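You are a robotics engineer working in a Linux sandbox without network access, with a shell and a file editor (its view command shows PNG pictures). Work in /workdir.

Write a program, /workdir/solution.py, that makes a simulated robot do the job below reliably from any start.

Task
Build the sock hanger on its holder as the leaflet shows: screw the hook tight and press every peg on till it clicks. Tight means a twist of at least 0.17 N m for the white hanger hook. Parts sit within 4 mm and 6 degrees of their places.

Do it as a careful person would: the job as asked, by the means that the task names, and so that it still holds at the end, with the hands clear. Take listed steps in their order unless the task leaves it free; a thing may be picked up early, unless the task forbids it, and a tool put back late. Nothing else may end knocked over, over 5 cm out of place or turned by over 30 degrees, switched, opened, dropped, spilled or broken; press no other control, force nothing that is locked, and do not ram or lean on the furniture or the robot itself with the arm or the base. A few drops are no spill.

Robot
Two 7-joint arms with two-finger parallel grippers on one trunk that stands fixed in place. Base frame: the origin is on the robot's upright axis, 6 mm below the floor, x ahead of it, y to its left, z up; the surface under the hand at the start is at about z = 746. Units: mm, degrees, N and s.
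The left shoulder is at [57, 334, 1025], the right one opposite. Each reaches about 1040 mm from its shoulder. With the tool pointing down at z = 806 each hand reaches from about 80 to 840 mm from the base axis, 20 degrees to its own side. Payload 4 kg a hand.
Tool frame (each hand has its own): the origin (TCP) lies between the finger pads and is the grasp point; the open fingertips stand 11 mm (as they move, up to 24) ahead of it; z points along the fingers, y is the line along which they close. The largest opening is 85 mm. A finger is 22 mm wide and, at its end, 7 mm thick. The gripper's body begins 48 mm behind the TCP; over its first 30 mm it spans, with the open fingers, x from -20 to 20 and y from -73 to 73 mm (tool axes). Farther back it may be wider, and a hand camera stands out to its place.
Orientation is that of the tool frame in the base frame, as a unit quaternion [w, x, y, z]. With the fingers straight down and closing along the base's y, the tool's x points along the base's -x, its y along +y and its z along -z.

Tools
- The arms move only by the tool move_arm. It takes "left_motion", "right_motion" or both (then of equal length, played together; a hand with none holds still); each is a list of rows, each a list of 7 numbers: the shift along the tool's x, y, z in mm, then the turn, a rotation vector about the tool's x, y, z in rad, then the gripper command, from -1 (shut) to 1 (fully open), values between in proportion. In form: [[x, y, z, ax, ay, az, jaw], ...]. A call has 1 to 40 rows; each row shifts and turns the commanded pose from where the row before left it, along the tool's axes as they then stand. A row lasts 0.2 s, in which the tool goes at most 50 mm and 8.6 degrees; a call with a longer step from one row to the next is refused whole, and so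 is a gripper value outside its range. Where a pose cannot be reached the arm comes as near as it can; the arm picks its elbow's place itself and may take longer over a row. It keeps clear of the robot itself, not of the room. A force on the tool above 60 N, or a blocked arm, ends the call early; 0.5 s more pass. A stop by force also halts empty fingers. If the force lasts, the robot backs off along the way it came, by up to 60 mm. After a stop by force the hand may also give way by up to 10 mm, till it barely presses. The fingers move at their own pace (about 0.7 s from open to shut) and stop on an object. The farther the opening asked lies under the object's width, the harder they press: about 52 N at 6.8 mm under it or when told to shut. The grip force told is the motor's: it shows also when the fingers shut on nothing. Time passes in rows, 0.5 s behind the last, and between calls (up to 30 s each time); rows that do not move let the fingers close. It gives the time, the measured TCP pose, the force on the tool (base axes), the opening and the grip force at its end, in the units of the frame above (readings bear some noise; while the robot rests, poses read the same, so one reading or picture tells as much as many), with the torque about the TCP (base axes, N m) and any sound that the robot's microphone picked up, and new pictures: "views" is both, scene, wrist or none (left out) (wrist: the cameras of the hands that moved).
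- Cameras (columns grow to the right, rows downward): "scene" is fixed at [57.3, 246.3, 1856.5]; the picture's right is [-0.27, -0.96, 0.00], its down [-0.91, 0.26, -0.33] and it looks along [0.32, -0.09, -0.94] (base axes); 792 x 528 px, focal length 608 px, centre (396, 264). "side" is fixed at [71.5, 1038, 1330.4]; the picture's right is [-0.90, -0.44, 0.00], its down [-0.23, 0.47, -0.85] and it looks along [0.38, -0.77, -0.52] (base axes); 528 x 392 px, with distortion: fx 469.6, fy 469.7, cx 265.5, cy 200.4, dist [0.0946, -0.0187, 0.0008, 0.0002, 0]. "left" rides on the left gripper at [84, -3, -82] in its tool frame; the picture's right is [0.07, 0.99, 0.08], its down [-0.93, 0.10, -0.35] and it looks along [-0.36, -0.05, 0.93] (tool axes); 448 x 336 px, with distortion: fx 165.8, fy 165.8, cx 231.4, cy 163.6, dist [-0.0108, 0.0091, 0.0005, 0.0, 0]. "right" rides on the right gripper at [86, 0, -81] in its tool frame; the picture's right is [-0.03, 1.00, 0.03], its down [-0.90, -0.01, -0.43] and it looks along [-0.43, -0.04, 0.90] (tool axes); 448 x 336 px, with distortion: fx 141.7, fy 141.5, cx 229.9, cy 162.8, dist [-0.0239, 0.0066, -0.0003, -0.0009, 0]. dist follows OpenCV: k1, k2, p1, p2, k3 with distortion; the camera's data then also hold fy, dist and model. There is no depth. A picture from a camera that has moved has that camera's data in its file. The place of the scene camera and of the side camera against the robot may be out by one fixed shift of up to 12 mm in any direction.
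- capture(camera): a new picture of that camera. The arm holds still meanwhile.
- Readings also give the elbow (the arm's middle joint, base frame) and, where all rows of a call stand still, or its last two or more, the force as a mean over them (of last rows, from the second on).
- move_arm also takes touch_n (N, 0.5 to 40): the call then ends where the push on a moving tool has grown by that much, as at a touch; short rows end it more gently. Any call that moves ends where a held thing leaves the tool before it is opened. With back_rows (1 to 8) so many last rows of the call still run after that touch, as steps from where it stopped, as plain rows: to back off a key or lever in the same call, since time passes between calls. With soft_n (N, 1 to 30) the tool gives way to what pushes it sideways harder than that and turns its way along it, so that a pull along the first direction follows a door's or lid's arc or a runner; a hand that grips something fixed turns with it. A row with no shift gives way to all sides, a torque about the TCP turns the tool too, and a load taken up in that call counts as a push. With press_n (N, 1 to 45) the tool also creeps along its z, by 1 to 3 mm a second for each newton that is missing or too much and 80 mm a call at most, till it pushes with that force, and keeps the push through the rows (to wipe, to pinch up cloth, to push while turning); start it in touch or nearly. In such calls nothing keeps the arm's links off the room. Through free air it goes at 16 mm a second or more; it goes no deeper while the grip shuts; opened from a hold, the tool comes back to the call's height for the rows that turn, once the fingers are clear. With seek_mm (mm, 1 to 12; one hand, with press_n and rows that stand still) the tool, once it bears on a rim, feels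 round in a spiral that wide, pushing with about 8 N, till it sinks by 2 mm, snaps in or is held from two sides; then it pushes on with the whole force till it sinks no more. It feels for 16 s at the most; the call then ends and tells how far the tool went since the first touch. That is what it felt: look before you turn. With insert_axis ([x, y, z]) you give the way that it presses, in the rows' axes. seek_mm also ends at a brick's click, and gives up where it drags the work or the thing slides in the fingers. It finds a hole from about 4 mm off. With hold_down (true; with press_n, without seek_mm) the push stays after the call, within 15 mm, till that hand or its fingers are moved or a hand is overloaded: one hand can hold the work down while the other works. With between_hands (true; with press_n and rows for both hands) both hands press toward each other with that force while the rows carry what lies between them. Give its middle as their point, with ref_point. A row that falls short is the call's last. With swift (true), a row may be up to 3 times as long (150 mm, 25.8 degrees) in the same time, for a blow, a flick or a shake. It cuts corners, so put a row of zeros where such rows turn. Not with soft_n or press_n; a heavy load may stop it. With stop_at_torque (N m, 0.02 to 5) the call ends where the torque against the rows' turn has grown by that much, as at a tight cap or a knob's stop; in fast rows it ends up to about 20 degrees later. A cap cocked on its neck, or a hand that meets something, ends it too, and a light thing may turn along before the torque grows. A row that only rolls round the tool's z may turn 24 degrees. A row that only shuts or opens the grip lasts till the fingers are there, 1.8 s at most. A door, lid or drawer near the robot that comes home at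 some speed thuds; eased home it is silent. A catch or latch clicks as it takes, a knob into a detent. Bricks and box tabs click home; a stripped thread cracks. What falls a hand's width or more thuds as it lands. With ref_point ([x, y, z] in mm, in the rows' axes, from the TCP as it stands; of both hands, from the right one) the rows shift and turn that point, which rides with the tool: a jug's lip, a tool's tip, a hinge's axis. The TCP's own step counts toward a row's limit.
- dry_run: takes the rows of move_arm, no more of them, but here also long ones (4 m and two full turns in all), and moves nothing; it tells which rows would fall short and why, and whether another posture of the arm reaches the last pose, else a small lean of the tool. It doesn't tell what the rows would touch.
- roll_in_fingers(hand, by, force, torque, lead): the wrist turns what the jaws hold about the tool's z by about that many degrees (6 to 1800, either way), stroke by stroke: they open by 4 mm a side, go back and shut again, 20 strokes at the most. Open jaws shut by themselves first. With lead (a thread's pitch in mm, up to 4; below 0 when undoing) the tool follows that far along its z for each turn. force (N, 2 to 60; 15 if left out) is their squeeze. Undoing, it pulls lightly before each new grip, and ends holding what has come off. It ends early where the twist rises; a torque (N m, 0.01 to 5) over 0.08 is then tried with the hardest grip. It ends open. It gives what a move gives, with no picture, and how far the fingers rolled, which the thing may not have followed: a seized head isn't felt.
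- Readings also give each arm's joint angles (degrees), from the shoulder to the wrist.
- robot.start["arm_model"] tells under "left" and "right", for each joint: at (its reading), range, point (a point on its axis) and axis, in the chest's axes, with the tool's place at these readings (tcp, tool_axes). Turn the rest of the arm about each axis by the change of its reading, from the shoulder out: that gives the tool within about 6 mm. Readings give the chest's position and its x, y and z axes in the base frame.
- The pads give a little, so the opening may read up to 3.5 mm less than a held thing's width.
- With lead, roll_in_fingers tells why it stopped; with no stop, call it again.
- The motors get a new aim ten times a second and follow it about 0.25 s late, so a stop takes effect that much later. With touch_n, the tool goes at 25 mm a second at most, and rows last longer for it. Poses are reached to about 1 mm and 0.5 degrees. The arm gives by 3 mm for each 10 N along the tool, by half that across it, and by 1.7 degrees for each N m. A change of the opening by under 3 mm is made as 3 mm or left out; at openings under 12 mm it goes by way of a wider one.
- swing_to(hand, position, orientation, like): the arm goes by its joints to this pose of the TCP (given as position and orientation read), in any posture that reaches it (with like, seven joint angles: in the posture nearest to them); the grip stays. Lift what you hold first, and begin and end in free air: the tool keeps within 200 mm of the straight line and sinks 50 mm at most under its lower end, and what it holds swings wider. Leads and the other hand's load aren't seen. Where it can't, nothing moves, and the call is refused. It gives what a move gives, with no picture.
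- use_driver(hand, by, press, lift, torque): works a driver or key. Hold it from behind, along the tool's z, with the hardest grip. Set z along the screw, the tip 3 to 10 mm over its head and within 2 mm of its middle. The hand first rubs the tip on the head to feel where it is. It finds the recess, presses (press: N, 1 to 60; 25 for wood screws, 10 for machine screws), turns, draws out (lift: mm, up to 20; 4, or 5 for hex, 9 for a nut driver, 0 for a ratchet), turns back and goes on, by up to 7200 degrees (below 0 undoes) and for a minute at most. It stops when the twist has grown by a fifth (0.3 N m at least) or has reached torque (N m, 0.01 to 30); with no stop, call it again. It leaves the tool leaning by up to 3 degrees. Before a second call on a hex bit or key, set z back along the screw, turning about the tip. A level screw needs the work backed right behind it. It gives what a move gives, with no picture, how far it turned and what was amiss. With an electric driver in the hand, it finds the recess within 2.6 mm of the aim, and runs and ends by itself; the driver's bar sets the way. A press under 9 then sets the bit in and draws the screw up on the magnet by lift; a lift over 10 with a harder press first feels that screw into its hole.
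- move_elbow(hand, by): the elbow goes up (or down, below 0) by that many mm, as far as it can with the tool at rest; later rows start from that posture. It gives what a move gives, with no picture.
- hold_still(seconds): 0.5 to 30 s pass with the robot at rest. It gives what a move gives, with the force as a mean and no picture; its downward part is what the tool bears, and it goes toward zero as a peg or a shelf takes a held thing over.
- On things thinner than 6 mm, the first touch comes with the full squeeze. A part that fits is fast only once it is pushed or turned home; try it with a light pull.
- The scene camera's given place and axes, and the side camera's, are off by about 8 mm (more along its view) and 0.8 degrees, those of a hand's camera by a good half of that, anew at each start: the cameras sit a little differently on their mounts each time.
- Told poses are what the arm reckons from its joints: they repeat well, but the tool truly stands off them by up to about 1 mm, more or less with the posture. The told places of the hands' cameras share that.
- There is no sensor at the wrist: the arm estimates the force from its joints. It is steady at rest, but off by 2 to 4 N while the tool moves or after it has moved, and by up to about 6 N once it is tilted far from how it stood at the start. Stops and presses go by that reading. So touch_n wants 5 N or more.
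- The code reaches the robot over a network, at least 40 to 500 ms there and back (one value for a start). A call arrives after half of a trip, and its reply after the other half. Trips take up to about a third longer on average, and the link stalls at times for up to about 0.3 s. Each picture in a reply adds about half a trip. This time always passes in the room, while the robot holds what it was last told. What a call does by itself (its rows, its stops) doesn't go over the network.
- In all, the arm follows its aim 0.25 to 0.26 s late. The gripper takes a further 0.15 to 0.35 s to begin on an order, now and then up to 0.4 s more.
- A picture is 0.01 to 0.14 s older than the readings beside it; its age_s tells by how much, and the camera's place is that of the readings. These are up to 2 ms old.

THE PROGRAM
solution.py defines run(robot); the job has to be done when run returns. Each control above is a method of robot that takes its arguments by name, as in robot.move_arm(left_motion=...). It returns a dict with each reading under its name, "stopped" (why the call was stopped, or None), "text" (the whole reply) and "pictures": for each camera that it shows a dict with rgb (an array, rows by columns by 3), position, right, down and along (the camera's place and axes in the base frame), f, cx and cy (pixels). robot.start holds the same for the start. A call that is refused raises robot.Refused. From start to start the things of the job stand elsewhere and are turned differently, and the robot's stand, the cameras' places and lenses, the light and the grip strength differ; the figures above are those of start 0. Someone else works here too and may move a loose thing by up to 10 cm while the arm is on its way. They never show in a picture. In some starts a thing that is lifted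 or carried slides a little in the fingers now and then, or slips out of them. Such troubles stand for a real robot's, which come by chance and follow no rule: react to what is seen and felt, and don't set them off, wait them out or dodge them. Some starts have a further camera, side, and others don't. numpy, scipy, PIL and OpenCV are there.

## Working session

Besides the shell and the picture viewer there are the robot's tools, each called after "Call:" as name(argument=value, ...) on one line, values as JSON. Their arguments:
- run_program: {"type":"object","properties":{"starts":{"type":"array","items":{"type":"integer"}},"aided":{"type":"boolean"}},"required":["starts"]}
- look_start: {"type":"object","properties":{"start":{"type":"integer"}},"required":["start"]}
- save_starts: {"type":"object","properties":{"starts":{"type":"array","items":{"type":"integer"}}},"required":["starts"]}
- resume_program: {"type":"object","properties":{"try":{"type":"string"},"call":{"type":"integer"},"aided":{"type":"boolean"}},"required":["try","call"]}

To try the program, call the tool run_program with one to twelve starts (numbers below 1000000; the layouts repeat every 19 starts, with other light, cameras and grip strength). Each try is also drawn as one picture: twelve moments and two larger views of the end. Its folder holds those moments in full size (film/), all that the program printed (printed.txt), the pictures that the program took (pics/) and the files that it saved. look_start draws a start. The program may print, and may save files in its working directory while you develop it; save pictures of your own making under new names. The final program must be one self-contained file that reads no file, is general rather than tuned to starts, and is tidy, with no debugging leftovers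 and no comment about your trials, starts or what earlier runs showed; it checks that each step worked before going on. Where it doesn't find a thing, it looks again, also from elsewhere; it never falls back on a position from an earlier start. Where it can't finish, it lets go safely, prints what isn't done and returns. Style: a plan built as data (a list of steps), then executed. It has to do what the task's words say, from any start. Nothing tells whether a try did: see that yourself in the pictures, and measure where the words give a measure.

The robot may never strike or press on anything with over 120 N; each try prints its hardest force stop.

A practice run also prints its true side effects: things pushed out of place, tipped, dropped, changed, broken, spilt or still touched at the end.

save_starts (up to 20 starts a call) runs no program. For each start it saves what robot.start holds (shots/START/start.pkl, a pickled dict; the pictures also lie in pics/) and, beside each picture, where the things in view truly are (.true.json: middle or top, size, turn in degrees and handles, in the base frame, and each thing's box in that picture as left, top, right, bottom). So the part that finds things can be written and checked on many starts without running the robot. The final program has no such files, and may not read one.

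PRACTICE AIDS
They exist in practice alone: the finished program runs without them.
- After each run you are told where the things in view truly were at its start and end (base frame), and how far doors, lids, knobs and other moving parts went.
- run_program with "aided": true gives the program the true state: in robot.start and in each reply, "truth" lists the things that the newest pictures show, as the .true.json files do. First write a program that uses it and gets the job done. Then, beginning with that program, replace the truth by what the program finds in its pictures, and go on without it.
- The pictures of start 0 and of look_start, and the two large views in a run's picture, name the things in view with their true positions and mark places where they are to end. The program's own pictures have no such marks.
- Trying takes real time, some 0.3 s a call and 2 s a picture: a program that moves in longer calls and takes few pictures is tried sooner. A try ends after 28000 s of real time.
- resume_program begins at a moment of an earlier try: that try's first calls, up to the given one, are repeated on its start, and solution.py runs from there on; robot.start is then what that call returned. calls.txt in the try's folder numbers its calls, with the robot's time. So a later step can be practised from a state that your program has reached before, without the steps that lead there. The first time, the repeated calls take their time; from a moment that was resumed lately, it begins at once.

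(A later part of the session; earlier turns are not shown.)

View /workdir/tmp/a.png

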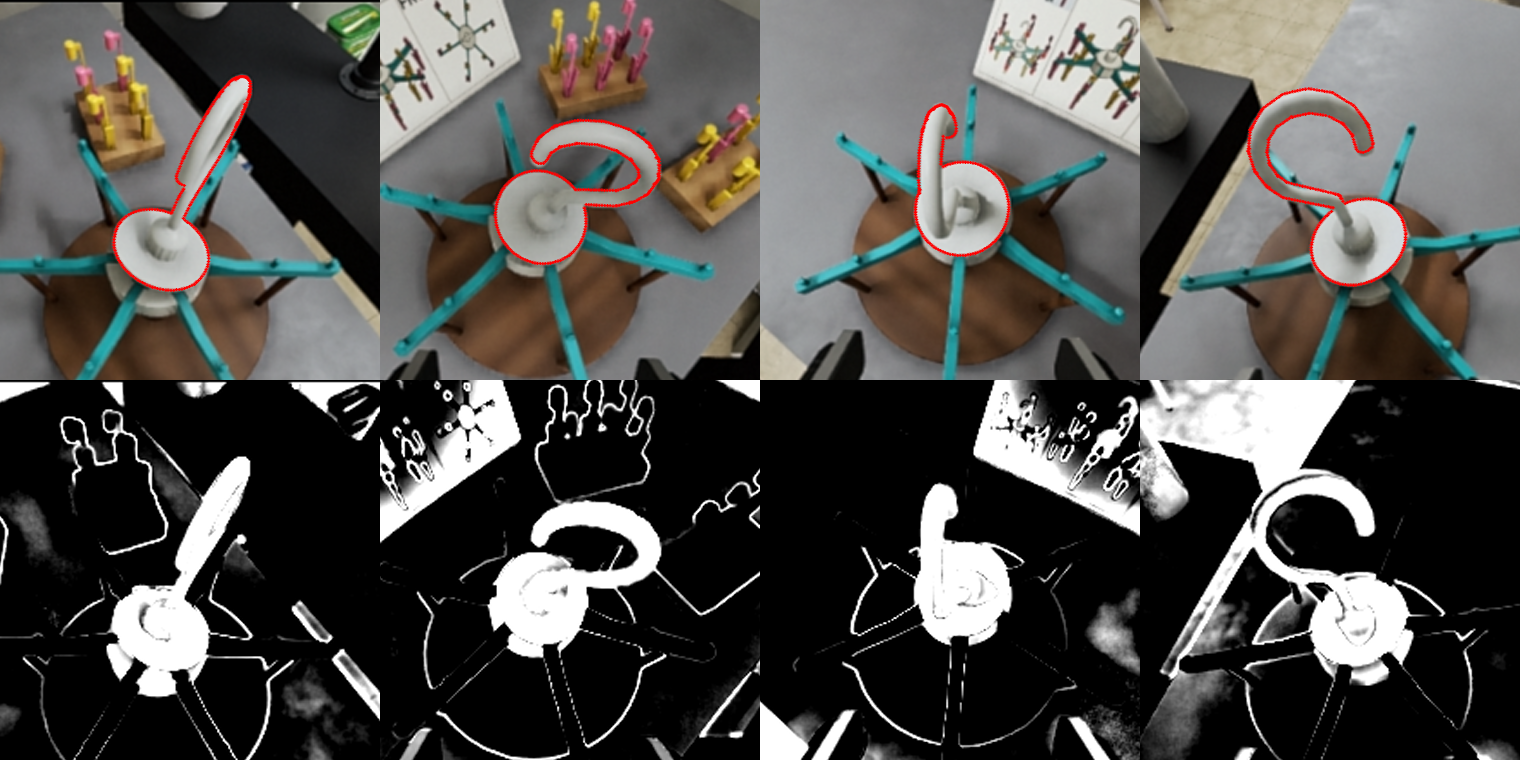

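```bash
cd /workdir && wc -l src/*.py && cat b.sh && cat tmp/k11.py && grep -n "def search_round" -A70 src/65_bench.py
```

```text
    94 src/10_geom.py
   117 src/20_kin.py
   190 src/25_shapes.py
   115 src/30_pic.py
   146 src/40_fit.py
    90 src/50_holder.py
    61 src/55_leaflet.py
   100 src/60_find.py
   202 src/65_bench.py
   119 src/70_rig.py
   209 src/75_move.py
   281 src/80_plan.py
   442 src/85_work.py
   210 src/90_job.py
  2376 total
cd /workdir; cat src/*.py dev/rec.py $1 > solution.py; python -c "import ast;ast.parse(open('/workdir/solution.py').read())"
exec(open('dev/vis.py').read())
rig,S,b,m=full_state('038_start133',53); views=b.views(S[53:57]); t0=time.time()
T=[Thing('hook',b.kit.hook,'plastic',s.pose@shift(z=6)@turn(lean)) for s in b.seats['plastic'] for lean in circle(18,0,8)]
F=np.array([filled(t,views) for t in T]); print(time.time()-t0,np.sort(F)[::-1][:10]); ims=[]
for k in np.argsort(-F)[:8]:
    t=T[k]; r=rating(t,views,ANYHOW,[8,6,4,3,2,1.5]); print(round(r,2),round(filled(t,views),2),t.middle.round(),round(angle_between(t.pose[:3,2],Z)),round(heading(t.pose[:3,0]))); t.r=r
t=max([t for t in T if hasattr(t,'r')],key=lambda t:t.r)
for s in S[53:57]: ims.append(around(s,t.middle,110,380,[s.project(outline(s,t.solids)[0])]))
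for s in S[53:57]: s.rgb=np.dstack([s.paint('plastic')]*3)*255; ims.append(around(s,t.middle,110,380))
show(ims,4); print([x for x in S[53].rec['truth'] if 'hook' in x['name']])
160:    def search_round(self, place, shots):
161-        """Look in close pictures of a place for missing parts, however they lie, and in the free seats. A peg there counts as loose."""
162-        def near(points):
163-            return self.vacant(points[np.linalg.norm((points - place)[:, :2], axis=1) < 190])
164-
165-        for rack in self.named("rack"):
166-            if np.linalg.norm(rack.middle - place) < 130 and self.has_moved(rack, shots):
167-                self.forget(rack)
168-        self.search_racks(shots)
169-        for name, colour in [(name, colour) for name, colour, _ in self.missing() if name != "rack"]:
170-            shape, views = getattr(self.kit, name), self.views(shots)
171-            blob = None if name == "hook" else next(blobs(colour, self.table + np.arange(3, 140, 4), 3, views, near), None)
172-            floor = shift(z=self.floor(place if blob is None else blob.mean(0)))
173-            poses = poses_along(shape, blob) + [pose for rest in shape.rests for pose in itertools.islice(
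174-                guesses(shape, colour, floor @ rest, views, near), 3 if name == "hook" else 1)]
175-            tried = [Thing(name, shape, colour, pose) for pose in poses]
176-            ratings = [rating(thing, views, ANYHOW, [8, 6, 4, 3, 2, 1.5]) - self.sunk(thing) / 50 for thing in tried]
177-            likely = [tried[best].pose for best in np.argsort(ratings)[-8:]]
178-            for pose in likely + (poses_along(shape, apply(likely[-1], shape.bulk))[::2] if likely else []):
179-                tried.append(self.settled(Thing(name, shape, colour, pose)))
180-                ratings.append(rating(tried[-1], views, RESTING, [4, 3, 2, 1.5]) + 0.05)
181-            for seat in self.free_seats(colour):
182-                tried.append(Thing(name, shape, colour, seat.pose))
183-                ratings.append(rating(tried[-1], views, ANYHOW, [8, 6, 4, 3, 2, 1.5]))
184-            for thing in tried if name != "peg" else ():
185-                thing.seat = next((seat for seat in self.free_seats(colour) if thing.sits_in(seat)), None)
186-            self._admit(tried, ratings, 1)
187-
188-    def traces(self, shots):
189-        """Places where the colour of a missing part shows."""
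190-        views, levels = self.views(shots), self.table + np.r_[5, 15, 28, 60, 100, 120]
191-        return [blob.mean(0) for name, colour, _ in self.missing() if name != "rack"
192-                for blob in itertools.islice(blobs(colour, levels, 6, views, self.vacant), 2)]
193-
194-    def forget_moved(self, shot, *held):
195-        """Forget the loose things whose place on the table is in plain sight and empty."""
196-        for thing in [thing for thing in self.things[3:] if not thing.seat and thing.name != "peg" and thing not in held]:
197-            if np.linalg.norm(shot.local(thing.middle)) < 330 and shot.shows(shot.project(thing.middle), 20):
198-                strength, visible = seen(shot, thing.colour, apply(thing.pose, thing.shape.core), self.views([shot], thing)[0][1])
199-                if visible.mean() > 0.6 and strength.sum() < 0.12 * visible.sum():
200-                    self.forget(thing)
201-
202-
```

```bash
cd /workdir && cat src/10_geom.py src/60_find.py src/65_bench.py
```

```text
"""Builds the sock hanger on its holder: six arms into the hub, the hook screwed tight, twelve pegs clicked on.

The hands' cameras find the holder, the leaflet and the parts by fitting their shapes to the pictures. PLAN, at the end
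of the file, lists the steps. Each one is checked by sight, touch or sound, and is tried again after trouble.
"""
import heapq
import itertools
from collections import Counter, namedtuple
from contextlib import suppress
from functools import cached_property, lru_cache
from operator import itemgetter

import cv2
import numpy as np
from scipy import ndimage
from scipy.optimize import linear_sum_assignment
from scipy.sparse.csgraph import connected_components
from scipy.spatial import ConvexHull, cKDTree
from scipy.spatial.transform import Rotation

HANDS = ("left", "right")
X, Y, Z = np.eye(3)


class Trouble(Exception):
    """A step did not work out; the message says what was seen or felt."""


# ---------------------------------------------------------------- frames (4 x 4, mm, degrees)

def unit(v):
    return np.asarray(v, float) / np.maximum(np.linalg.norm(v, axis=-1, keepdims=True), 1e-12)


def frame(at=(0, 0, 0), axes=np.eye(3)):
    pose = np.eye(4)
    pose[:3, :3], pose[:3, 3] = axes, at
    return pose


def shift(x=0.0, y=0.0, z=0.0):
    return frame((x, y, z))


def turn(vector):
    return frame(axes=cv2.Rodrigues(np.radians(np.asarray(vector, float)))[0])


def nudge(six):
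    return shift(*six[:3]) @ turn(six[3:])


def inverse(pose):
    return frame(-pose[:3, :3].T @ pose[:3, 3], pose[:3, :3].T)


def apply(pose, points):
    return np.asarray(points, float) @ pose[:3, :3].T + pose[:3, 3]


def turn_of(pose):
    return Rotation.from_matrix(pose[:3, :3]).as_rotvec(degrees=True)


def heading(v):
    return np.degrees(np.arctan2(v[1], v[0]))


def wrap(angle, period=360.0):
    return (angle + period / 2) % period - period / 2


def angle_between(a, b):
    return np.degrees(np.arccos(np.clip(unit(a) @ unit(b), -1, 1)))


def apart(a, b):
    """Distance and angle between two poses."""
    return np.linalg.norm(a[:3, 3] - b[:3, 3]), np.linalg.norm(turn_of(inverse(a) @ b))


def between(a, b, share):
    pose = a @ turn(share * turn_of(inverse(a) @ b))
    pose[:3, 3] = a[:3, 3] + share * (b[:3, 3] - a[:3, 3])
    return pose


def upright(at, yaw):
    return shift(*at) @ turn(yaw * Z)


FINGERS_DOWN = turn(180 * X)


# ---------------------------------------------------------------- finding and measuring things

def strength_at(colour, points, views):
    """The colour's mean strength at each point over the views that show it."""
    strength, count = np.sum([seen(shot, colour, points, screen) for shot, screen in views], 0)
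    return (strength + 0.2) / (count + 0.5)


def seeds_of(colour, level, cell, views, vacant):
    """Vacant places on a level at which the views agree on the colour."""
    seeds = []
    for shot, screen in views:
        rows, columns = np.nonzero((shot.paint(colour) > 0.5) & (screen < level))
        spots = shot.on_level(np.c_[columns, rows], level)
        seeds.append(spots[np.linalg.norm(spots - shot.pose[:3, 3], axis=1) < 4 * shot.focal[0]])
    seeds = vacant(thinned(np.vstack(seeds), cell))
    return seeds[strength_at(colour, seeds, views) > 0.45] if len(seeds) else seeds


def guesses(shape, colour, rest, views, vacant):
    """Poses, best first, of a shape resting as given at which its colour is seen within it and not round it."""
    core, skin = apply(rest, shape.core), apply(rest, shape.skin)
    halo = (skin[:, None] + circle(7, 0, 8)).reshape(-1, 3)
    halo = scattered(halo[cKDTree(skin[:, :2]).query(halo[:, :2])[0] > 6], len(core))
    seeds = seeds_of(colour, core[0, 2], np.clip(-0.6 * shape.distance(shape.core[:1])[0], 2.5, 5), views, vacant)
    turns = spin(Z, np.arange(0, 360, 4))
    seed, way = (index.ravel() for index in np.indices((len(seeds), len(turns))))
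    faults = np.zeros(len(seed))
    for number, (inner, outer) in enumerate(zip(core[1:] - core[0], halo - core[0])):
        if not len(seed):
            return
        within, beside = (strength_at(colour, seeds[seed] + (turns @ offset)[way], views) for offset in (inner, outer))
        faults += 1 - within + 0.7 * beside
        keep = np.argsort(faults)[:min((faults < 1.4 + 0.72 * number).sum(), 100000 // (number + 1))]
        seed, way, faults = seed[keep], way[keep], faults[keep]
    middles = seeds[seed] + (turns @ (apply(rest, shape.middle) - core[0]))[way]
    while len(seed):
        yield frame(seeds[seed[0]], turns[way[0]]) @ shift(*-core[0]) @ rest
        keep = (np.linalg.norm(middles - middles[0], axis=1) > 0.4 * shape.radius) | (np.abs(wrap(4 * (way - way[0]))) > 40)
        seed, way, middles = seed[keep], way[keep], middles[keep]


def blobs(colour, levels, cell, views, vacant):
    """Clouds of places at which two or more views agree on the colour, the largest first."""
    points = np.vstack([seeds_of(colour, level, cell, views, vacant) for level in levels])
    if len(points):
        strength, count = np.sum([seen(shot, colour, points, screen) for shot, screen in views], 0)
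        points = points[strength > 0.45 + 0.55 * count]
    if len(points):
        tree = cKDTree(points)
        labels = connected_components(tree.sparse_distance_matrix(tree, 3 * cell, output_type="coo_matrix"))[1]
        yield from (points[labels == label] for label, size in Counter(labels).most_common() if size > 4)


def poses_along(shape, cloud):
    """Poses of a long shape that lies along a cloud of points, either way round and on any side."""
    if cloud is None:
        return []
    own, found = (frame(points.mean(0), axes * np.linalg.det(axes)) for points in (shape.bulk, cloud)
                  for axes in [np.linalg.eigh(np.cov(points.T))[1]])
    return [found @ turn(roll * Z) @ turn(flip * X) @ inverse(own) for flip in (0, 180) for roll in range(0, 360, 45)]


def closest(views, thing, count):
    """The views that show most of a thing."""
    def worth(view):
        shot, screen = view
        sharpness = shot.focal[0] / np.linalg.norm(shot.local(thing.middle))
        return seen(shot, thing.colour, apply(thing.pose, thing.shape.core), screen)[1].mean() ** 2 * sharpness

    return [view for view in sorted(views, key=worth, reverse=True)[:count] if worth(view) > 0.01]


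def refine(thing, views, spreads, reaches, pivot=None):
    """A thing's pose fitted to the views, turning about the pivot's axes, and the share of its outline that fits."""
    if not views:
        return thing.pose, 0.0
    pivot = shift(*thing.middle) if pivot is None else pivot

    def place(values):
        return pivot @ nudge(values) @ inverse(pivot) @ thing.pose

    values, share = adjust(lambda shot, pose: [(*outline(shot, placed(pose, thing.shape.solids)), thing.colour)],
                           place, spreads, views, reaches)
    return place(values), share


def filled(thing, views):
    """The share of a thing's visible bulk that shows its colour."""
    bulk = thing.shape.bulk
    return share_of(thing.colour, apply(thing.pose, bulk[::len(bulk) // 400 | 1]), views) if views else 0.0


def rating(thing, views, spreads, reaches):
    """Fit a supposed thing to the views, and tell from 0 to 1 how surely it is there."""
    views = closest(views, thing, 4)
    thing.pose, share = refine(thing, views, spreads, reaches, upright(thing.middle, thing.heading))
    return np.sqrt(share * filled(thing, views))


# ---------------------------------------------------------------- what stands on the table

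STOCK = [("rack", "warm", 2), ("arm", "teal", 6), ("peg", "yellow", 6), ("peg", "pink", 6), ("hook", "plastic", 1)]
LYING, STANDING, SWIVELLING = [4, 4, 0.5, 2, 0.5, 5], [1.5, 1.5, 0.5, 1, 1, 2], [4, 4, 0.5, 2, 2, 15]
RESTING, ANYHOW = [3, 3, 0.1, 0.5, 0.5, 12], [5, 5, 5, 15, 6, 15]
SURE = {"rack": 0.62, "arm": 0.62, "peg": 0.5, "hook": 0.7}


class Bench:
    """The things known to be on the table, and ways to find the others. `leads` are places where things were lost."""

    def __init__(self, holder, scale, shots):
        self.kit = Kit(scale)
        self.table = holder[2, 3] + scale * Kit.TABLE
        self.stand, self.hub = Thing("holder", self.kit.stand, "wood", holder), Thing("hub", self.kit.hub, "white", holder)
        self.leaflet, self.face = find_leaflet(shots, holder[:3, 3], self.table)
        self.things, self.leads, self.used = [self.stand, self.hub, self.leaflet], [], []
        self.seats = {"teal": [Seat(self.hub, self.kit.arm_seat(slot)) for slot in range(6)],
                      "plastic": [Seat(self.hub, upright(8.5 * scale * Z, yaw)) for yaw in range(0, 360, 20)]}

    def named(self, name, colour=None):
        return [thing for thing in self.things if thing.name == name and colour in (None, thing.colour)]

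    def missing(self):
        counts = [(name, colour, count - len(self.named(name, colour))) for name, colour, count in STOCK]
        return [entry for entry in counts if entry[2] > 0]

    def free_seats(self, colour):
        return [seat for seat in self.seats.get(colour, ()) if all(thing.seat is not seat for thing in self.things)]

    def perch(self, thing):
        """If a peg hangs over a fitted arm, on a pin or not: its place there when set straight."""
        level = self.kit.peg_seat(0)[2, 3]
        for arm in self.named("arm") if thing.name == "peg" and thing.pose[2, 2] > 0.8 else ():
            hanging = inverse(arm.pose) @ thing.pose
            x, y, z = hanging[:3, 3]
            if arm.seat and 40 < x < 140 and abs(y) < 9 and -10 < z - level < 25:
                return Seat(arm, upright((x, 0, level), 180 * (hanging[1, 1] < 0)))
        return None

    def is_racked(self, peg):
        return any(peg.sits_in(Seat(rack, way)) for rack in self.named("rack") for ways in self.kit.rack_places() for way in ways)

    def forget(self, thing):
        """Note that a thing is to be looked for; with a rack, so are its pegs."""
        if thing in self.things:
            for lost in [thing] + [peg for peg in self.named("peg") if thing.name == "rack" and peg.overlaps(thing)]:
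                self.things.remove(lost)
            self.leads.append(np.minimum(thing.middle, [np.inf, np.inf, self.table + 90]))

    def views(self, shots, *without):
        """Each picture with a screen of the robot and the known things."""
        solids = [solid for thing in self.things if thing not in without for solid in thing.solids]
        for shot in shots:
            shot.woods = [thing.solids for thing in self.named("rack") + [self.stand]]
        return [(shot, heights(shot, shot.robot + solids)) for shot in shots]

    def vacant(self, places):
        """Those places that lie in the work area and off the leaflet."""
        inside = (np.abs(places[:, :2] - self.hub.pose[:2, 3] - [40, 0]) < [400, 660]).all(1) & (places[:, 0] > 170)
        footprint = cKDTree(apply(self.leaflet.pose, self.leaflet.shape.skin)[:, :2])
        return places[inside & (footprint.query(places[:, :2])[0] > 20)]

    def spot(self, pose):
        """A pose off the hanger, as a seat."""
        return Seat(self.stand, inverse(self.stand.pose) @ pose)

    def spots(self, thing):
        """Ways to lay a thing down as it is in roomy places, which lie between places where things lay, and so on the table."""
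        used = np.array(self.used)[:, :2]
        places = thinned(np.linspace(used[:, None], used, 5).reshape(-1, 2), 30)
        taken = cKDTree(np.vstack([apply(other.pose, other.shape.skin)[:, :2] for other in self.things if other is not thing]))
        room = np.minimum(taken.query(places)[0], np.linalg.norm(places - self.hub.pose[:2, 3], axis=1) - 160)
        worth = np.minimum(room, 170) - np.linalg.norm(np.abs(places) - [500, 250], axis=1) / 5
        best = [number for number in np.argsort(-worth) if room[number] >= min(room.max(), 90)][:18]
        rest = shift(*-thing.middle[:2], 2 - np.vstack(thing.solids)[:, 2].min()) @ thing.pose
        return [self.spot(upright([*place, self.table], yaw) @ rest)
                for place in scattered(places[best], 3) for yaw in range(0, 360, 45)]

    def overhangs(self, place):
        """Whether a peg or its seat is on the hanger, beyond the posts."""
        *off, rise = (place.pose - self.hub.pose)[:3, 3]
        return rise > 0 and np.hypot(*off) > Kit.POST_RADIUS * self.kit.scale

    def swivel(self, x, y, angle):
        """A small shift, and a turn about the hub."""
        return self.hub.pose @ upright((x, y, 0), angle) @ inverse(self.hub.pose)

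    def skew(self, arm):
        """By what angle about the hub a fitted arm is off its post."""
        now, meant = (apply(inverse(self.hub.pose) @ pose, 101 * self.kit.scale * X) for pose in (arm.pose, arm.seat.pose))
        return wrap(heading(now) - heading(meant))

    def displace(self, arm, change):
        """Note that a fitted arm has moved, with its pegs."""
        for thing in [arm] + [peg for peg in self.named("peg") if peg.seat and peg.seat.parent is arm]:
            thing.pose = change @ thing.pose

    def _admit(self, tried, ratings, count):
        """Add up to `count` of the supposed things, the surest first."""
        for best in np.argsort(ratings)[::-1]:
            thing = tried[best]
            rivals = [other for other in self.things if other.name == thing.name or thing.name in ("hook", "rack") and not thing.seat]
            if count and ratings[best] > SURE[thing.name] and not any(map(thing.overlaps, rivals)):
                self.things.append(thing)
                self.used.append(thing.middle)
                count -= 1

    def search(self, name, colour, shots, count):
        """Add things of a kind that lie on the table in their usual way."""
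        shape, views = getattr(self.kit, name), self.views(shots)
        rests = [rest for rest in shape.rests if np.abs(rest[2, :3]).max() > 0.93] if name == "hook" else [np.eye(4)]
        tried = [Thing(name, shape, colour, pose) for rest in rests if count for pose in
                 itertools.islice(guesses(shape, colour, shift(z=self.table) @ rest, views, self.vacant), 4 + 4 * count)]
        self._admit(tried, [rating(thing, views, LYING, [5, 3, 2, 1.5]) for thing in tried], count)

    def search_rack(self, rack, shots):
        """Add the pegs that stand in a rack's holes."""
        places = [[rack.pose @ way for way in ways] for ways in self.kit.rack_places()]
        for ways in places:
            tried = [Thing(name, self.kit.peg, colour, pose) for name, colour, _ in self.missing() if name == "peg" for pose in ways]
            if tried and not any(map(tried[0].overlaps, self.named("peg"))):
                others = [solid for other in places if other is not ways for solid in placed(other[0], self.kit.peg.solids[2:])]
                views = [(shot, np.maximum(screen, heights(shot, others))) for shot, screen in self.views(shots)]
                self._admit(tried, [rating(peg, views, STANDING, [2.5, 1.5, 1.5]) for peg in tried], 1)

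    def search_racks(self, shots):
        self.search("rack", "warm", shots, 2 - len(self.named("rack")))
        for rack in self.named("rack"):
            self.search_rack(rack, shots)

    def take_stock(self, shots):
        """Look for what is missing where and as such things are laid out."""
        self.search_racks(shots)
        for name, colour, count in self.missing():
            if name in ("arm", "hook"):
                self.search(name, colour, shots, count)

    def floor(self, place):
        """The level of the table, or of the holder's base."""
        on_base = np.linalg.norm((place - self.hub.pose[:3, 3])[:2]) < Kit.BASE_RADIUS * self.kit.scale
        return self.table + on_base * (Kit.BASE_TOP - Kit.TABLE) * self.kit.scale

    def sunk(self, thing):
        """How far a supposed thing reaches into the table."""
        return max(self.table - np.vstack(thing.solids)[:, 2].min(), 0)

    def settled(self, thing):
        """A like thing at rest."""
        rest = max(thing.shape.rests, key=lambda rest: rest[2, :3] @ thing.pose[2, :3])
        place = upright([*thing.middle[:2], self.floor(thing.middle)], heading(thing.pose[:3, :3] @ rest[0, :3]))
        return Thing(thing.name, thing.shape, thing.colour, place @ shift(*-apply(rest, thing.shape.middle)[:2]) @ rest)

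    def has_moved(self, rack, shots):
        views, found = self.views(shots, rack), Thing(rack.name, rack.shape, rack.colour, rack.pose)
        if len(closest(views, rack, 2)) < 2:
            return False
        return rating(found, views, LYING, [8, 5, 3, 2, 1.5]) < 0.5 or max(apart(found.pose, rack.pose)) > 2.5

    def search_round(self, place, shots):
        """Look in close pictures of a place for missing parts, however they lie, and in the free seats. A peg there counts as loose."""
        def near(points):
            return self.vacant(points[np.linalg.norm((points - place)[:, :2], axis=1) < 190])

        for rack in self.named("rack"):
            if np.linalg.norm(rack.middle - place) < 130 and self.has_moved(rack, shots):
                self.forget(rack)
        self.search_racks(shots)
        for name, colour in [(name, colour) for name, colour, _ in self.missing() if name != "rack"]:
            shape, views = getattr(self.kit, name), self.views(shots)
            blob = None if name == "hook" else next(blobs(colour, self.table + np.arange(3, 140, 4), 3, views, near), None)
            floor = shift(z=self.floor(place if blob is None else blob.mean(0)))
            poses = poses_along(shape, blob) + [pose for rest in shape.rests for pose in itertools.islice(
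                guesses(shape, colour, floor @ rest, views, near), 3 if name == "hook" else 1)]
            tried = [Thing(name, shape, colour, pose) for pose in poses]
            ratings = [rating(thing, views, ANYHOW, [8, 6, 4, 3, 2, 1.5]) - self.sunk(thing) / 50 for thing in tried]
            likely = [tried[best].pose for best in np.argsort(ratings)[-8:]]
            for pose in likely + (poses_along(shape, apply(likely[-1], shape.bulk))[::2] if likely else []):
                tried.append(self.settled(Thing(name, shape, colour, pose)))
                ratings.append(rating(tried[-1], views, RESTING, [4, 3, 2, 1.5]) + 0.05)
            for seat in self.free_seats(colour):
                tried.append(Thing(name, shape, colour, seat.pose))
                ratings.append(rating(tried[-1], views, ANYHOW, [8, 6, 4, 3, 2, 1.5]))
            for thing in tried if name != "peg" else ():
                thing.seat = next((seat for seat in self.free_seats(colour) if thing.sits_in(seat)), None)
            self._admit(tried, ratings, 1)

    def traces(self, shots):
        """Places where the colour of a missing part shows."""
        views, levels = self.views(shots), self.table + np.r_[5, 15, 28, 60, 100, 120]
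        return [blob.mean(0) for name, colour, _ in self.missing() if name != "rack"
                for blob in itertools.islice(blobs(colour, levels, 6, views, self.vacant), 2)]

    def forget_moved(self, shot, *held):
        """Forget the loose things whose place on the table is in plain sight and empty."""
        for thing in [thing for thing in self.things[3:] if not thing.seat and thing.name != "peg" and thing not in held]:
            if np.linalg.norm(shot.local(thing.middle)) < 330 and shot.shows(shot.project(thing.middle), 20):
                strength, visible = seen(shot, thing.colour, apply(thing.pose, thing.shape.core), self.views([shot], thing)[0][1])
                if visible.mean() > 0.6 and strength.sum() < 0.12 * visible.sum():
                    self.forget(thing)
```

```bash
cd /workdir && cat src/85_work.py
```

```text
# ---------------------------------------------------------------- taking, fitting, pressing and screwing

ABOVE = {"arm": 30.0, "hook": 15.0, "peg": 14.0}
ENTERED = {"arm": 2.0, "hook": 4.0, "peg": 4.0}
PIN_IN_MOUTH, PIN_TOUCHED = 8.2, 11.0
TAPS = circle(1.7, 0, 6)[[0, 3, 1, 4, 2, 5]]
SLIDING = [1.5, 1.5, 0.2, 0.3, 2, 0.5]
STEADYING, NOT_TIPPING, PRESSING = 10.0, 16.0, 48.0
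TIGHT, TWIST_STOP, MOST_TWIST, TWIST_PER_DEGREE, PITCH = 0.33, 0.32, 0.56, 0.12, 3.0
SLOT_PLAY, OFF_POST = 3.1, 3.9


class Fitter:
    """The hands' work on one part at a time. `latest` is the carry last begun, and `way_back` undoes it."""

    def __init__(self, planner):
        self.planner, self.mover, self.rig, self.bench = planner, planner.mover, planner.mover.rig, planner.bench
        self.latest = self.way_back = None

    def hover(self, carry):
        """Go to just above a grasp; gives the picture from there."""
        self.latest, tool = carry, carry.thing.pose @ carry.grasp.pose
        self.rig.grip(carry.hand, carry.grasp.opening)
        self.mover.approach(carry.hand, shift(z=HOVER) @ tool, tool)
        return self.rig.capture(carry.hand)

    def confirm(self, thing, shot):
        """Measure a loose thing in a close picture."""
        bench, before, count, is_held = self.bench, thing.pose, len(self.bench.things), bool(self.mover.loads)
        views, swivels = bench.views([shot], thing), is_held or thing.name == "peg" and not bench.is_racked(thing)
        sureness = rating(thing, views, SWIVELLING if swivels else LYING, [6, 4, 2.5, 1.5])
        swapped = Thing(thing.name, thing.shape, thing.colour, upright(thing.middle, 180) @ shift(*-thing.middle) @ thing.pose)
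        if thing.name == "arm" and (other := rating(swapped, views, LYING, [6, 4, 2.5, 1.5])) > sureness:
            thing.pose, sureness = swapped.pose, other
        changed = np.greater(apart(before, thing.pose), (6, 15 if swivels else 6)).any()
        if sureness < (0.8 if changed else 0.45) or thing.name == "arm" and not is_held and filled(thing, views) < 0.75:
            bench.forget(thing)
        bench.forget_moved(shot, thing)
        if changed or len(bench.things) < count:
            raise Trouble(f"the {thing.name} or a thing near it is not where it was seen")

    def holds(self, carry):
        return abs(self.rig.gap(carry.hand) - carry.grasp.width) < 2.5

    def seize(self, carry):
        """Go down to a grasp and shut the fingers; gives the tool's pose."""
        rig, hand, tool = self.rig, carry.hand, carry.thing.pose @ carry.grasp.pose
        self.mover.line(hand, shift(z=HOVER - 12) @ tool, tool, step=5, rest=1, touch_n=9)
        rig.grip(hand, SHUT)
        if not self.holds(carry):
            raise Trouble(f"the fingers shut to {rig.gap(hand):.1f} mm, which is not the {carry.thing.name}'s width")
        return tool

    def pick(self, carry):
        """Take a part from where it lies, or out of the other hand."""
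        rig, mover, (thing, _, hand, grasp), giver = self.rig, self.mover, carry, OTHER[carry.hand]
        self.confirm(thing, self.hover(carry))
        self.seize(carry)
        self.way_back = carry._replace(seat=self.bench.spot(thing.pose))
        mover.loads[hand] = thing, inverse(rig.pose(hand)) @ thing.pose
        if mover.loads.pop(giver, None):
            self.way_back = self.planner.clearing(thing, hand, grasp, self.bench.spots(thing))[1]
            rig.grip(giver, rig.gap(giver) + 2 * PLAY)
            mover.line(giver, backed(rig.aim[giver]), step=12)
        self.lift(hand)

    def lift(self, hand):
        """Lift a gripped part with a light pull at most. A peg on an arm is led round it, lest a wing hook under it."""
        rig, thing, start = self.rig, self.mover.loads[hand][0], self.rig.pose(hand)
        thing.pose = self.load_pose(hand)
        way = [shift(z=np.clip(self.bench.table + 330 - start[2, 3], 0, LIFT[thing.name])) @ start]
        if perch := self.bench.perch(thing):
            rise = (thing.pose - perch.pose)[2, 3]
            way = [self.tool_for(hand, perch.pose @ shift(0, y, max(z, rise))) for y, z in ((0, 2), (0, 11), (-5, 20), (-5, 100))]
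        if rig.move(hand, way, step=5, angle=4, touch_n=10):
            self.way_back = None
            self.bench.forget(thing)
            if rig.gap(hand) < 2:
                raise Trouble(f"the {thing.name} has left the fingers")
            rig.move(hand, [start], step=5, touch_n=20)
            raise Trouble(f"the {thing.name} holds fast")

    def follow(self, hand, way):
        """Go along a narrow way till something is touched; tells at which of its poses the hand is."""
        self.rig.move(hand, way, step=8, rest=2, touch_n=11)
        return np.argmin([apart(self.rig.pose(hand), pose)[0] for pose in way])

    def draw_out(self, carry):
        """Reach into a tight place and bring a part out; if something is in the way, come out empty."""
        rig, (thing, _, hand, grasp), (way_in, way_out) = self.rig, carry, carry.grasp.ways
        rig.grip(hand, grasp.opening)
        self.mover.approach(hand, way_in[0], way_in[-1], way_out[-1])
        rest = way_in[self.follow(hand, way_in)::-1]
        if apart(rig.pose(hand), way_in[-1])[0] < 4:
            rig.grip(hand, SHUT)
            rest = way_out[self.follow(hand, way_out):]
            if len(rest) == 1 and rig.gap(hand) > 2:
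                self.mover.loads[hand] = thing, inverse(grasp.pose)
                self.way_back = self.planner.clearing(thing, hand, grasp, self.bench.spots(thing))[1]
                return
            rig.grip(hand, grasp.opening)
        rig.move(hand, rest, step=8)
        self.bench.forget(thing)
        raise Trouble(f"the {thing.name} did not come out")

    def shove(self, thing, carry, way):
        """Push a part out of a tight place with shut fingers or with a borrowed peg."""
        rig = self.rig
        if carry.thing:
            self.pick(carry)
        rig.grip(carry.hand, SHUT)
        self.mover.approach(carry.hand, way[0], *way[-2:])
        rig.move(carry.hand, way[self.follow(carry.hand, way)::-1], step=8)
        self.bench.forget(thing)
        if carry.thing:
            self.lay_down(carry)

    def load_pose(self, hand):
        return self.rig.pose(hand) @ self.mover.loads[hand][1]

    def tool_for(self, hand, pose):
        """The tool's pose that puts its load at a pose."""
        return pose @ inverse(self.mover.loads[hand][1])

    def sight_load(self, hand, doubt=False):
        """See how the part sits in the fingers; if it seems to have slid, the other hand looks too. Gives the picture."""
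        rig, bench, (thing, held) = self.rig, self.bench, self.mover.loads[hand]
        if rig.gap(hand) < 2:
            raise Trouble(f"the {thing.name} has left the fingers")
        shot = rig.capture(hand)
        thing.pose, pads = shot.tool @ held, shot.tool @ shift(z=17)
        pose, share = refine(thing, bench.views([shot], thing), SLIDING, [8, 5, 3, 2, 1.5], pads)
        doubt = doubt or share < 0.4 or max(apart(pose, thing.pose)) > 1.8
        if doubt and (sides := self.side_views(OTHER[hand], thing, pads[:3, 1])):
            thing.pose, _ = refine(thing, bench.views(sides, thing), [4, 0.5, 4, 0.5, 5, 0.5], [9, 6, 4, 2.5], pads)
            pose, share = refine(thing, bench.views(sides + [shot], thing), [1.5, 1, 1.5, 0.5, 2, 0.5], [3, 2, 1.5], pads)
            self.mover.park(OTHER[hand])
        else:
            pose = between(thing.pose, pose, 0.6)
        if share > 0.3:
            self.mover.loads[hand] = thing, inverse(shot.tool) @ pose
        return shot

    def side_views(self, hand, thing, axis, count=2):
        """Pictures of a thing from the side, as nearly along an axis as the hand gets."""
        home, shots = unit((self.rig.arms[hand].shoulder - thing.middle) * [1, 1, 0]), []
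        self.rig.grip(hand, OPEN)
        for way in sorted(circle(1, 0, 24 // count), key=lambda way: -abs(way @ axis) - way @ home)[:6]:
            if len(shots) < count:
                shots += self.mover.look(hand, thing.middle, 240, wrap(heading(way) - heading(home)), 55 * way)
        return shots

    def sight(self, thing, shots):
        """Where the hub or a fitted arm lies as these pictures have it, or None if they don't show it."""
        bench = self.bench

        def features(shot, pose):
            if thing is bench.hub:
                return [hub_edges(shot, pose, bench.kit)]
            return [(*outline(shot, placed(pose, thing.shape.solids)), thing.colour)]

        pose, spreads, reaches = thing.pose, [1, 1, 1], [5, 3, 2, 1.5]
        if thing.name == "arm":
            pose, spreads, reaches = bench.swivel(0, 0, bench.skew(thing)) @ thing.seat.pose, [1, 1, 2], [9] + reaches
        values, share = adjust(features, lambda values: bench.swivel(*values) @ pose, spreads, bench.views(shots, thing), reaches)
        if share < 0.45:
            return None
        if thing.name == "arm":
            bench.displace(thing, bench.swivel(*values) @ pose @ inverse(thing.pose))
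        return bench.swivel(*values) @ pose

    def sight_seat(self, seat, shot):
        pose = self.sight(seat.parent, [shot])
        if seat.parent.name == "arm" and abs(self.bench.skew(seat.parent)) > OFF_POST:
            raise Trouble("an arm has dropped off its post")
        return seat.pose if pose is None else pose @ seat.offset

    def bring(self, carry):
        """Take the part to just over its seat; a peg's body has to pass beside the arm."""
        mover, hand, name, seat = self.mover, carry.hand, carry.thing.name, carry.seat.pose
        mover.approach(hand, *strokes(name, self.tool_for(hand, seat)))
        if name == "peg":
            if abs(carry.grasp.pose[1, 1]) < 0.5:
                self.sight_load(hand)
            mover.line(hand, *(self.tool_for(hand, seat @ shift(0, -5, rise)) for rise in (90, 24)), step=12)
        mover.line(hand, self.tool_for(hand, shift(z=ABOVE[name]) @ seat), step=10, rest=2)

    def lower(self, carry, seat):
        """Let the part down into its seat, feeling for it if need be; tells whether it has gone in.

        A pin that has met the mouth of the peg's cap leads it in under a light push. Otherwise it is felt for by taps
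        round it, since rubbing on it would drag the arm off its post.
        """
        rig, hand, name = self.rig, carry.hand, carry.thing.name
        idle, gap, on_pin = rig.force(hand)[2], rig.gap(hand), carry.seat.parent.name == "arm"

        def rise():
            return (self.load_pose(hand) - seat)[2, 3]

        def is_short():
            return rise() > ENTERED[name] and not rig.clicked() and rig.gap(hand) > max(gap - 2.5, 2)

        def descend(aim, top):
            rig.move(hand, [self.tool_for(hand, shift(z=z) @ aim) for z in (top, -5)], step=2, touch_n=6)

        descend(seat, max(rise(), ABOVE[name]) - 2)
        for tap in TAPS if on_pin else ():
            if is_short() and rise() < PIN_IN_MOUTH * self.bench.kit.scale:
                rig.shift(hand, self.press(hand, NOT_TIPPING, rise() - 2))
            if is_short() and rise() < PIN_TOUCHED:
                rig.shift(hand, 5 * Z)
                descend(seat @ shift(*tap), rise())
        if is_short() and carry.seat.parent is self.bench.hub:
            rig.stay(hand, 5, press_n=10, seek_mm=4, insert_axis=(-rig.aim[hand][2, :3]).tolist())
        entered = rig.clicked() or -3.5 < rise() < ENTERED[name]
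        for _ in range(4):
            if (excess := rig.force(hand)[2] - idle) > 3.5:
                rig.shift(hand, excess / 3 * Z)
        return entered

    def press(self, hand, most, depth=3.0):
        """Push down bit by bit, yielding sideways, till it clicks or takes `most` newtons; gives the shift that ends the push."""
        rig = self.rig
        start, idle, sent = rig.pose(hand), rig.force(hand), np.zeros(3)
        for _ in range(30):
            force, moved = rig.force(hand) - idle, (rig.pose(hand) - start)[:3, 3]
            if rig.clicked() or force[2] + 4 > most or moved[2] < -depth:
                break
            step = np.r_[force[:2] / 3 - moved[:2] / 2, -2]
            sent += step
            if rig.shift(hand, step):
                return np.zeros(3)
        return moved - sent

    def straighten(self, hand, seat):
        """With a peg on its pin: set it straight, and by it the arm over its post."""
        arm, held = seat.parent, self.load_pose(hand)
        meant = arm.seat.pose @ seat.offset
        pose = meant @ shift(*apply(inverse(meant), held[:3, 3]) * [1, 0, 1])
        if max(apart(pose, held)) > 1.5:
            self.rig.move(hand, [self.tool_for(hand, pose)], step=1.5, angle=1.5, touch_n=10)
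            self.bench.displace(arm, arm.seat.pose @ inverse(arm.pose))

    def poke(self, pegs):
        """Set a free hand's shut fingers on the cap of one of these fitted pegs; gives that hand."""
        carry = self.planner.hold(pegs, POKES)
        self.check(carry.thing, self.hover(carry))
        hand, tool = carry.hand, carry.thing.pose @ carry.grasp.pose
        self.mover.line(hand, shift(z=12) @ tool, step=10, rest=1)
        self.mover.leaning.add(hand)
        self.rig.move(hand, [shift(z=-7) @ tool], step=2, touch_n=6)
        if abs((self.rig.pose(hand) - tool)[2, 3] - 0.5) > 5:
            raise Trouble("the fingers did not meet the peg's cap at its height")
        return hand

    def press_on(self, hand, seat):
        """Press a peg till it clicks. Where that would tip the hanger, the other hand holds its far side down."""
        rig, tips = self.rig, self.bench.overhangs(seat)
        rig.shift(hand, self.press(hand, NOT_TIPPING if tips else PRESSING))
        if tips and not rig.clicked():
            helper = self.poke([peg for peg in self.bench.named("peg")
                                if peg.seat and peg.seat.clicked and peg.pose[:3, 0] @ seat.pose[:3, 0] < 0])
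            release = self.press(helper, STEADYING)
            rig.shift(hand, self.press(hand, PRESSING))
            rig.shift(helper, release)
            self.let_go(helper)

    def place(self, carry):
        """Put the part that the hand holds into its seat; if it does not go home, see how it sits and begin anew."""
        rig, (thing, seat, hand, _) = self.rig, carry
        for _ in range(3):
            self.bring(carry)
            rig.sounds.clear()
            entered = self.lower(carry, self.sight_seat(seat, self.sight_load(hand)))
            if entered and thing.name == "peg" and self.holds(carry) and not rig.clicked():
                self.straighten(hand, seat)
                self.press_on(hand, seat)
            if not self.holds(carry) and not rig.clicked():
                self.way_back = None
                self.bench.forget(thing)
                raise Trouble(f"the {thing.name} has slipped from the fingers at its seat")
            if rig.clicked() or entered and thing.name != "peg":
                break
            self.sight_seat(seat, self.sight_load(hand, doubt=True))
            thing.pose = self.load_pose(hand)
            if entered and thing.sits_in(seat):
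                break
            self.lift(hand)
        else:
            raise Trouble(f"the {thing.name} does not go in")
        thing.pose, thing.seat, seat.clicked, self.way_back = self.load_pose(hand), seat, rig.clicked(), None
        self.let_go(hand)
        self.check(thing, rig.capture(hand))

    def lay_down(self, carry):
        """Put the part that the hand holds down on a spot, to be looked for there."""
        rig, (thing, spot, hand, grasp) = self.rig, carry
        self.mover.approach(hand, *strokes(thing.name, self.tool_for(hand, spot.pose)))
        if not grasp.ways:
            self.sight_load(hand)
        rig.sounds.clear()
        self.lower(carry, spot.pose)
        thing.pose, self.way_back = self.load_pose(hand), None
        self.let_go(hand)
        self.bench.forget(thing)

    def hold_out(self, carry):
        """Hold a part upright in the air, and see with the other hand how it sits in the fingers."""
        bench, (thing, spot, hand, _) = self.bench, carry
        tool = self.tool_for(hand, spot.pose)
        self.mover.approach(hand, tool, backed(tool))
        thing.pose = self.load_pose(hand)
        views = bench.views(self.side_views(OTHER[hand], thing, Z, 3), thing)
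        poses = [thing.pose] + poses_along(thing.shape, apply(thing.pose, thing.shape.bulk))
        tried = [Thing(thing.name, thing.shape, thing.colour, pose) for pose in poses]
        ratings = [rating(other, views, ANYHOW, [8, 6, 4, 3, 2, 1.5]) for other in tried]
        if max(ratings) < 0.5:
            raise Trouble(f"the {thing.name} is not seen in the fingers")
        thing.pose = tried[np.argmax(ratings)].pose
        self.mover.loads[hand] = thing, inverse(self.rig.pose(hand)) @ thing.pose

    def carry_out(self, carry):
        if not carry.hand:
            if stroke := self.planner.shove(carry.thing):
                self.shove(carry.thing, *stroke)
                return
            carry = self.planner.make_room(carry.thing)
        (self.draw_out if carry.grasp.ways else self.pick)(carry)
        if carry.seat.parent is not self.bench.stand:
            self.place(carry)
        elif carry.seat.pose[2, 3] > self.bench.hub.pose[2, 3] + AMPLE:
            self.hold_out(carry)
        else:
            self.lay_down(carry)

    def let_go(self, hand, **options):
        rig = self.rig
        self.mover.loads.pop(hand, None)
        self.mover.leaning.discard(hand)
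        if rig.opening[hand] == SHUT and rig.gap(hand) > 2:
            rig.grip(hand, min(rig.gap(hand) + PLAY, OPEN))
        rig.move(hand, [shift(z=rise) @ rig.aim[hand] for rise in (4, 12, HOVER)], step=15, rest=2, **options)

    def check(self, thing, shot):
        """See that a part sits in its seat; a click is proof enough."""
        seat = thing.seat
        if thing.name == "peg":
            self.sight(seat.parent, [shot])
        if not seat.clicked:
            thing.pose, share = refine(thing, self.bench.views([shot], thing), [1, 1, 1, 1, 1, 2], [5, 3, 2, 1.5])
            if share < 0.35:
                self.bench.forget(thing)
                raise Trouble(f"the {thing.name} is not seen in its seat")
            if not thing.sits_in(seat):
                self.bench.forget(thing)
                raise Trouble("the {} seems {:.1f} mm and {:.0f} degrees off its seat".format(thing.name, *apart(thing.pose, seat.pose)))
        if thing.name != "hook":
            thing.pose = seat.pose

    def press_home(self, peg):
        """Press a peg that sits loose on its pin with shut fingers."""
        self.rig.sounds.clear()
        hand = self.poke([peg])
        self.press_on(hand, peg.seat)
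        peg.seat.clicked = self.rig.clicked()
        self.let_go(hand)
        if not peg.seat.clicked:
            peg.seat = None
            raise Trouble("the peg does not click")

    def square(self, arm):
        """Take hold of a fitted arm and set it over its post; unless others are caught beside theirs, turn them back by it."""
        bench, carry = self.bench, self.planner.hold([arm], grasps(self.bench.kit, "arm"))
        self.sight(arm, [self.hover(carry)])
        tool, skew, others = self.seize(carry), bench.skew(arm), [bench.skew(other) for other in bench.named("arm") if other is not arm]
        along = abs(np.median(others)) > 1 and np.abs(others).max() < OFF_POST
        beyond, back = (bench.swivel(0, 0, -skew - extra) for extra in (along * np.copysign(SLOT_PLAY, np.median(others)), 0))
        lifted = [shift(z=1.5 if abs(skew) < OFF_POST else 4) @ pose for pose in (tool, tool, beyond @ tool, back @ tool, back @ tool)]
        self.rig.move(carry.hand, lifted + [back @ tool], step=1.5, rest=1, touch_n=12)
        bench.displace(arm, back)
        self.let_go(carry.hand)

    def screw(self, hook):
        """Turn the hook home stroke by stroke, the last ones short, lest the hub give way and turn the arms off their posts."""
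        rig, mover, size = self.rig, self.mover, self.bench.kit.scale
        top = shift(z=(Kit.RING_HEIGHT + Kit.RING_RADIUS) * size + 11) @ FINGERS_DOWN
        hub = self.bench.hub.pose[:3, 3]

        def height():
            return max(hook.pose[2, 3] - hub[2], 0)

        def tool(angle, rise=0.0):
            return upright(hub + (height() + rise) * Z, angle) @ top

        def ease(hand):
            """The cost of a hand's work, and the tool's yaw at which its wrist is not rolled."""
            level = heading(hub - rig.arms[hand].shoulder)
            return mover.best(hand, [tool(level, 35), tool(level)])[1] + 0.4 * (hand in mover.parked), level, hand

        _, level, hand = min(map(ease, HANDS))
        rig.grip(hand, 30)
        twist, firm, limit = 0.0, 0, TWIST_STOP
        for _ in range(10):
            yaw = level + 35 + wrap(heading(hook.pose[:3, 0]) - level - 35, 180)
            mover.approach(hand, tool(yaw, 35), tool(yaw))
            mover.line(hand, tool(yaw), step=5, rest=1, touch_n=9)
            for _ in range(30):
                if height() > 4.5 * size:
                    angle, pace, most = 360, 6, limit + 0.08
                elif twist < 0.12:
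                    angle, pace, most = 36, 1, limit
                else:
                    angle, pace, most = max(TIGHT + 0.06 - twist, 0.04) / TWIST_PER_DEGREE, 1, MOST_TWIST
                turned, twist = self.twist(hand, min(angle, yaw - level + 90), pace, most)
                yaw, hook.pose = yaw - turned, hook.pose @ upright(-turned / 360 * PITCH * Z, -turned)
                firm = firm + 1 if twist > TIGHT else 0
                limit = min(limit + 0.04 * (turned < 12 and twist < 0.12), MOST_TWIST)
                if firm == 2 or yaw < level - 85:
                    break
            mover.line(hand, tool(yaw, 35))
            if firm == 2:
                break
        if firm < 2 or height() > 3.5:
            raise Trouble("the hook does not come down tight")
        hook.pose[2, 3] = hub[2]

    def twist(self, hand, angle, pace, most):
        """Grip the hook, turn it and let go; tells how far it went and the twist that was let off at the end."""
        rig = self.rig
        rig.grip(hand, SHUT)
        if abs(rig.gap(hand) - 2 * Kit.WIRE * self.bench.kit.scale) > 2.5:
            raise Trouble("the fingers did not find the hook")
        start = rig.pose(hand)
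        path = [rig.aim[hand] @ upright(part / 360 * PITCH * Z, part) for part in (angle / 3, 2 * angle / 3, angle)]
        rig.move(hand, path, angle=pace, stop_at_torque=float(most))
        rig.stay(hand, 3)
        turned, twist = (heading((inverse(start) @ rig.pose(hand))[:3, 0]) + 20) % 360 - 20, rig.twist(hand)
        rig.grip(hand, 30)
        rig.stay(hand, 3)
        return turned, twist - rig.twist(hand)
```

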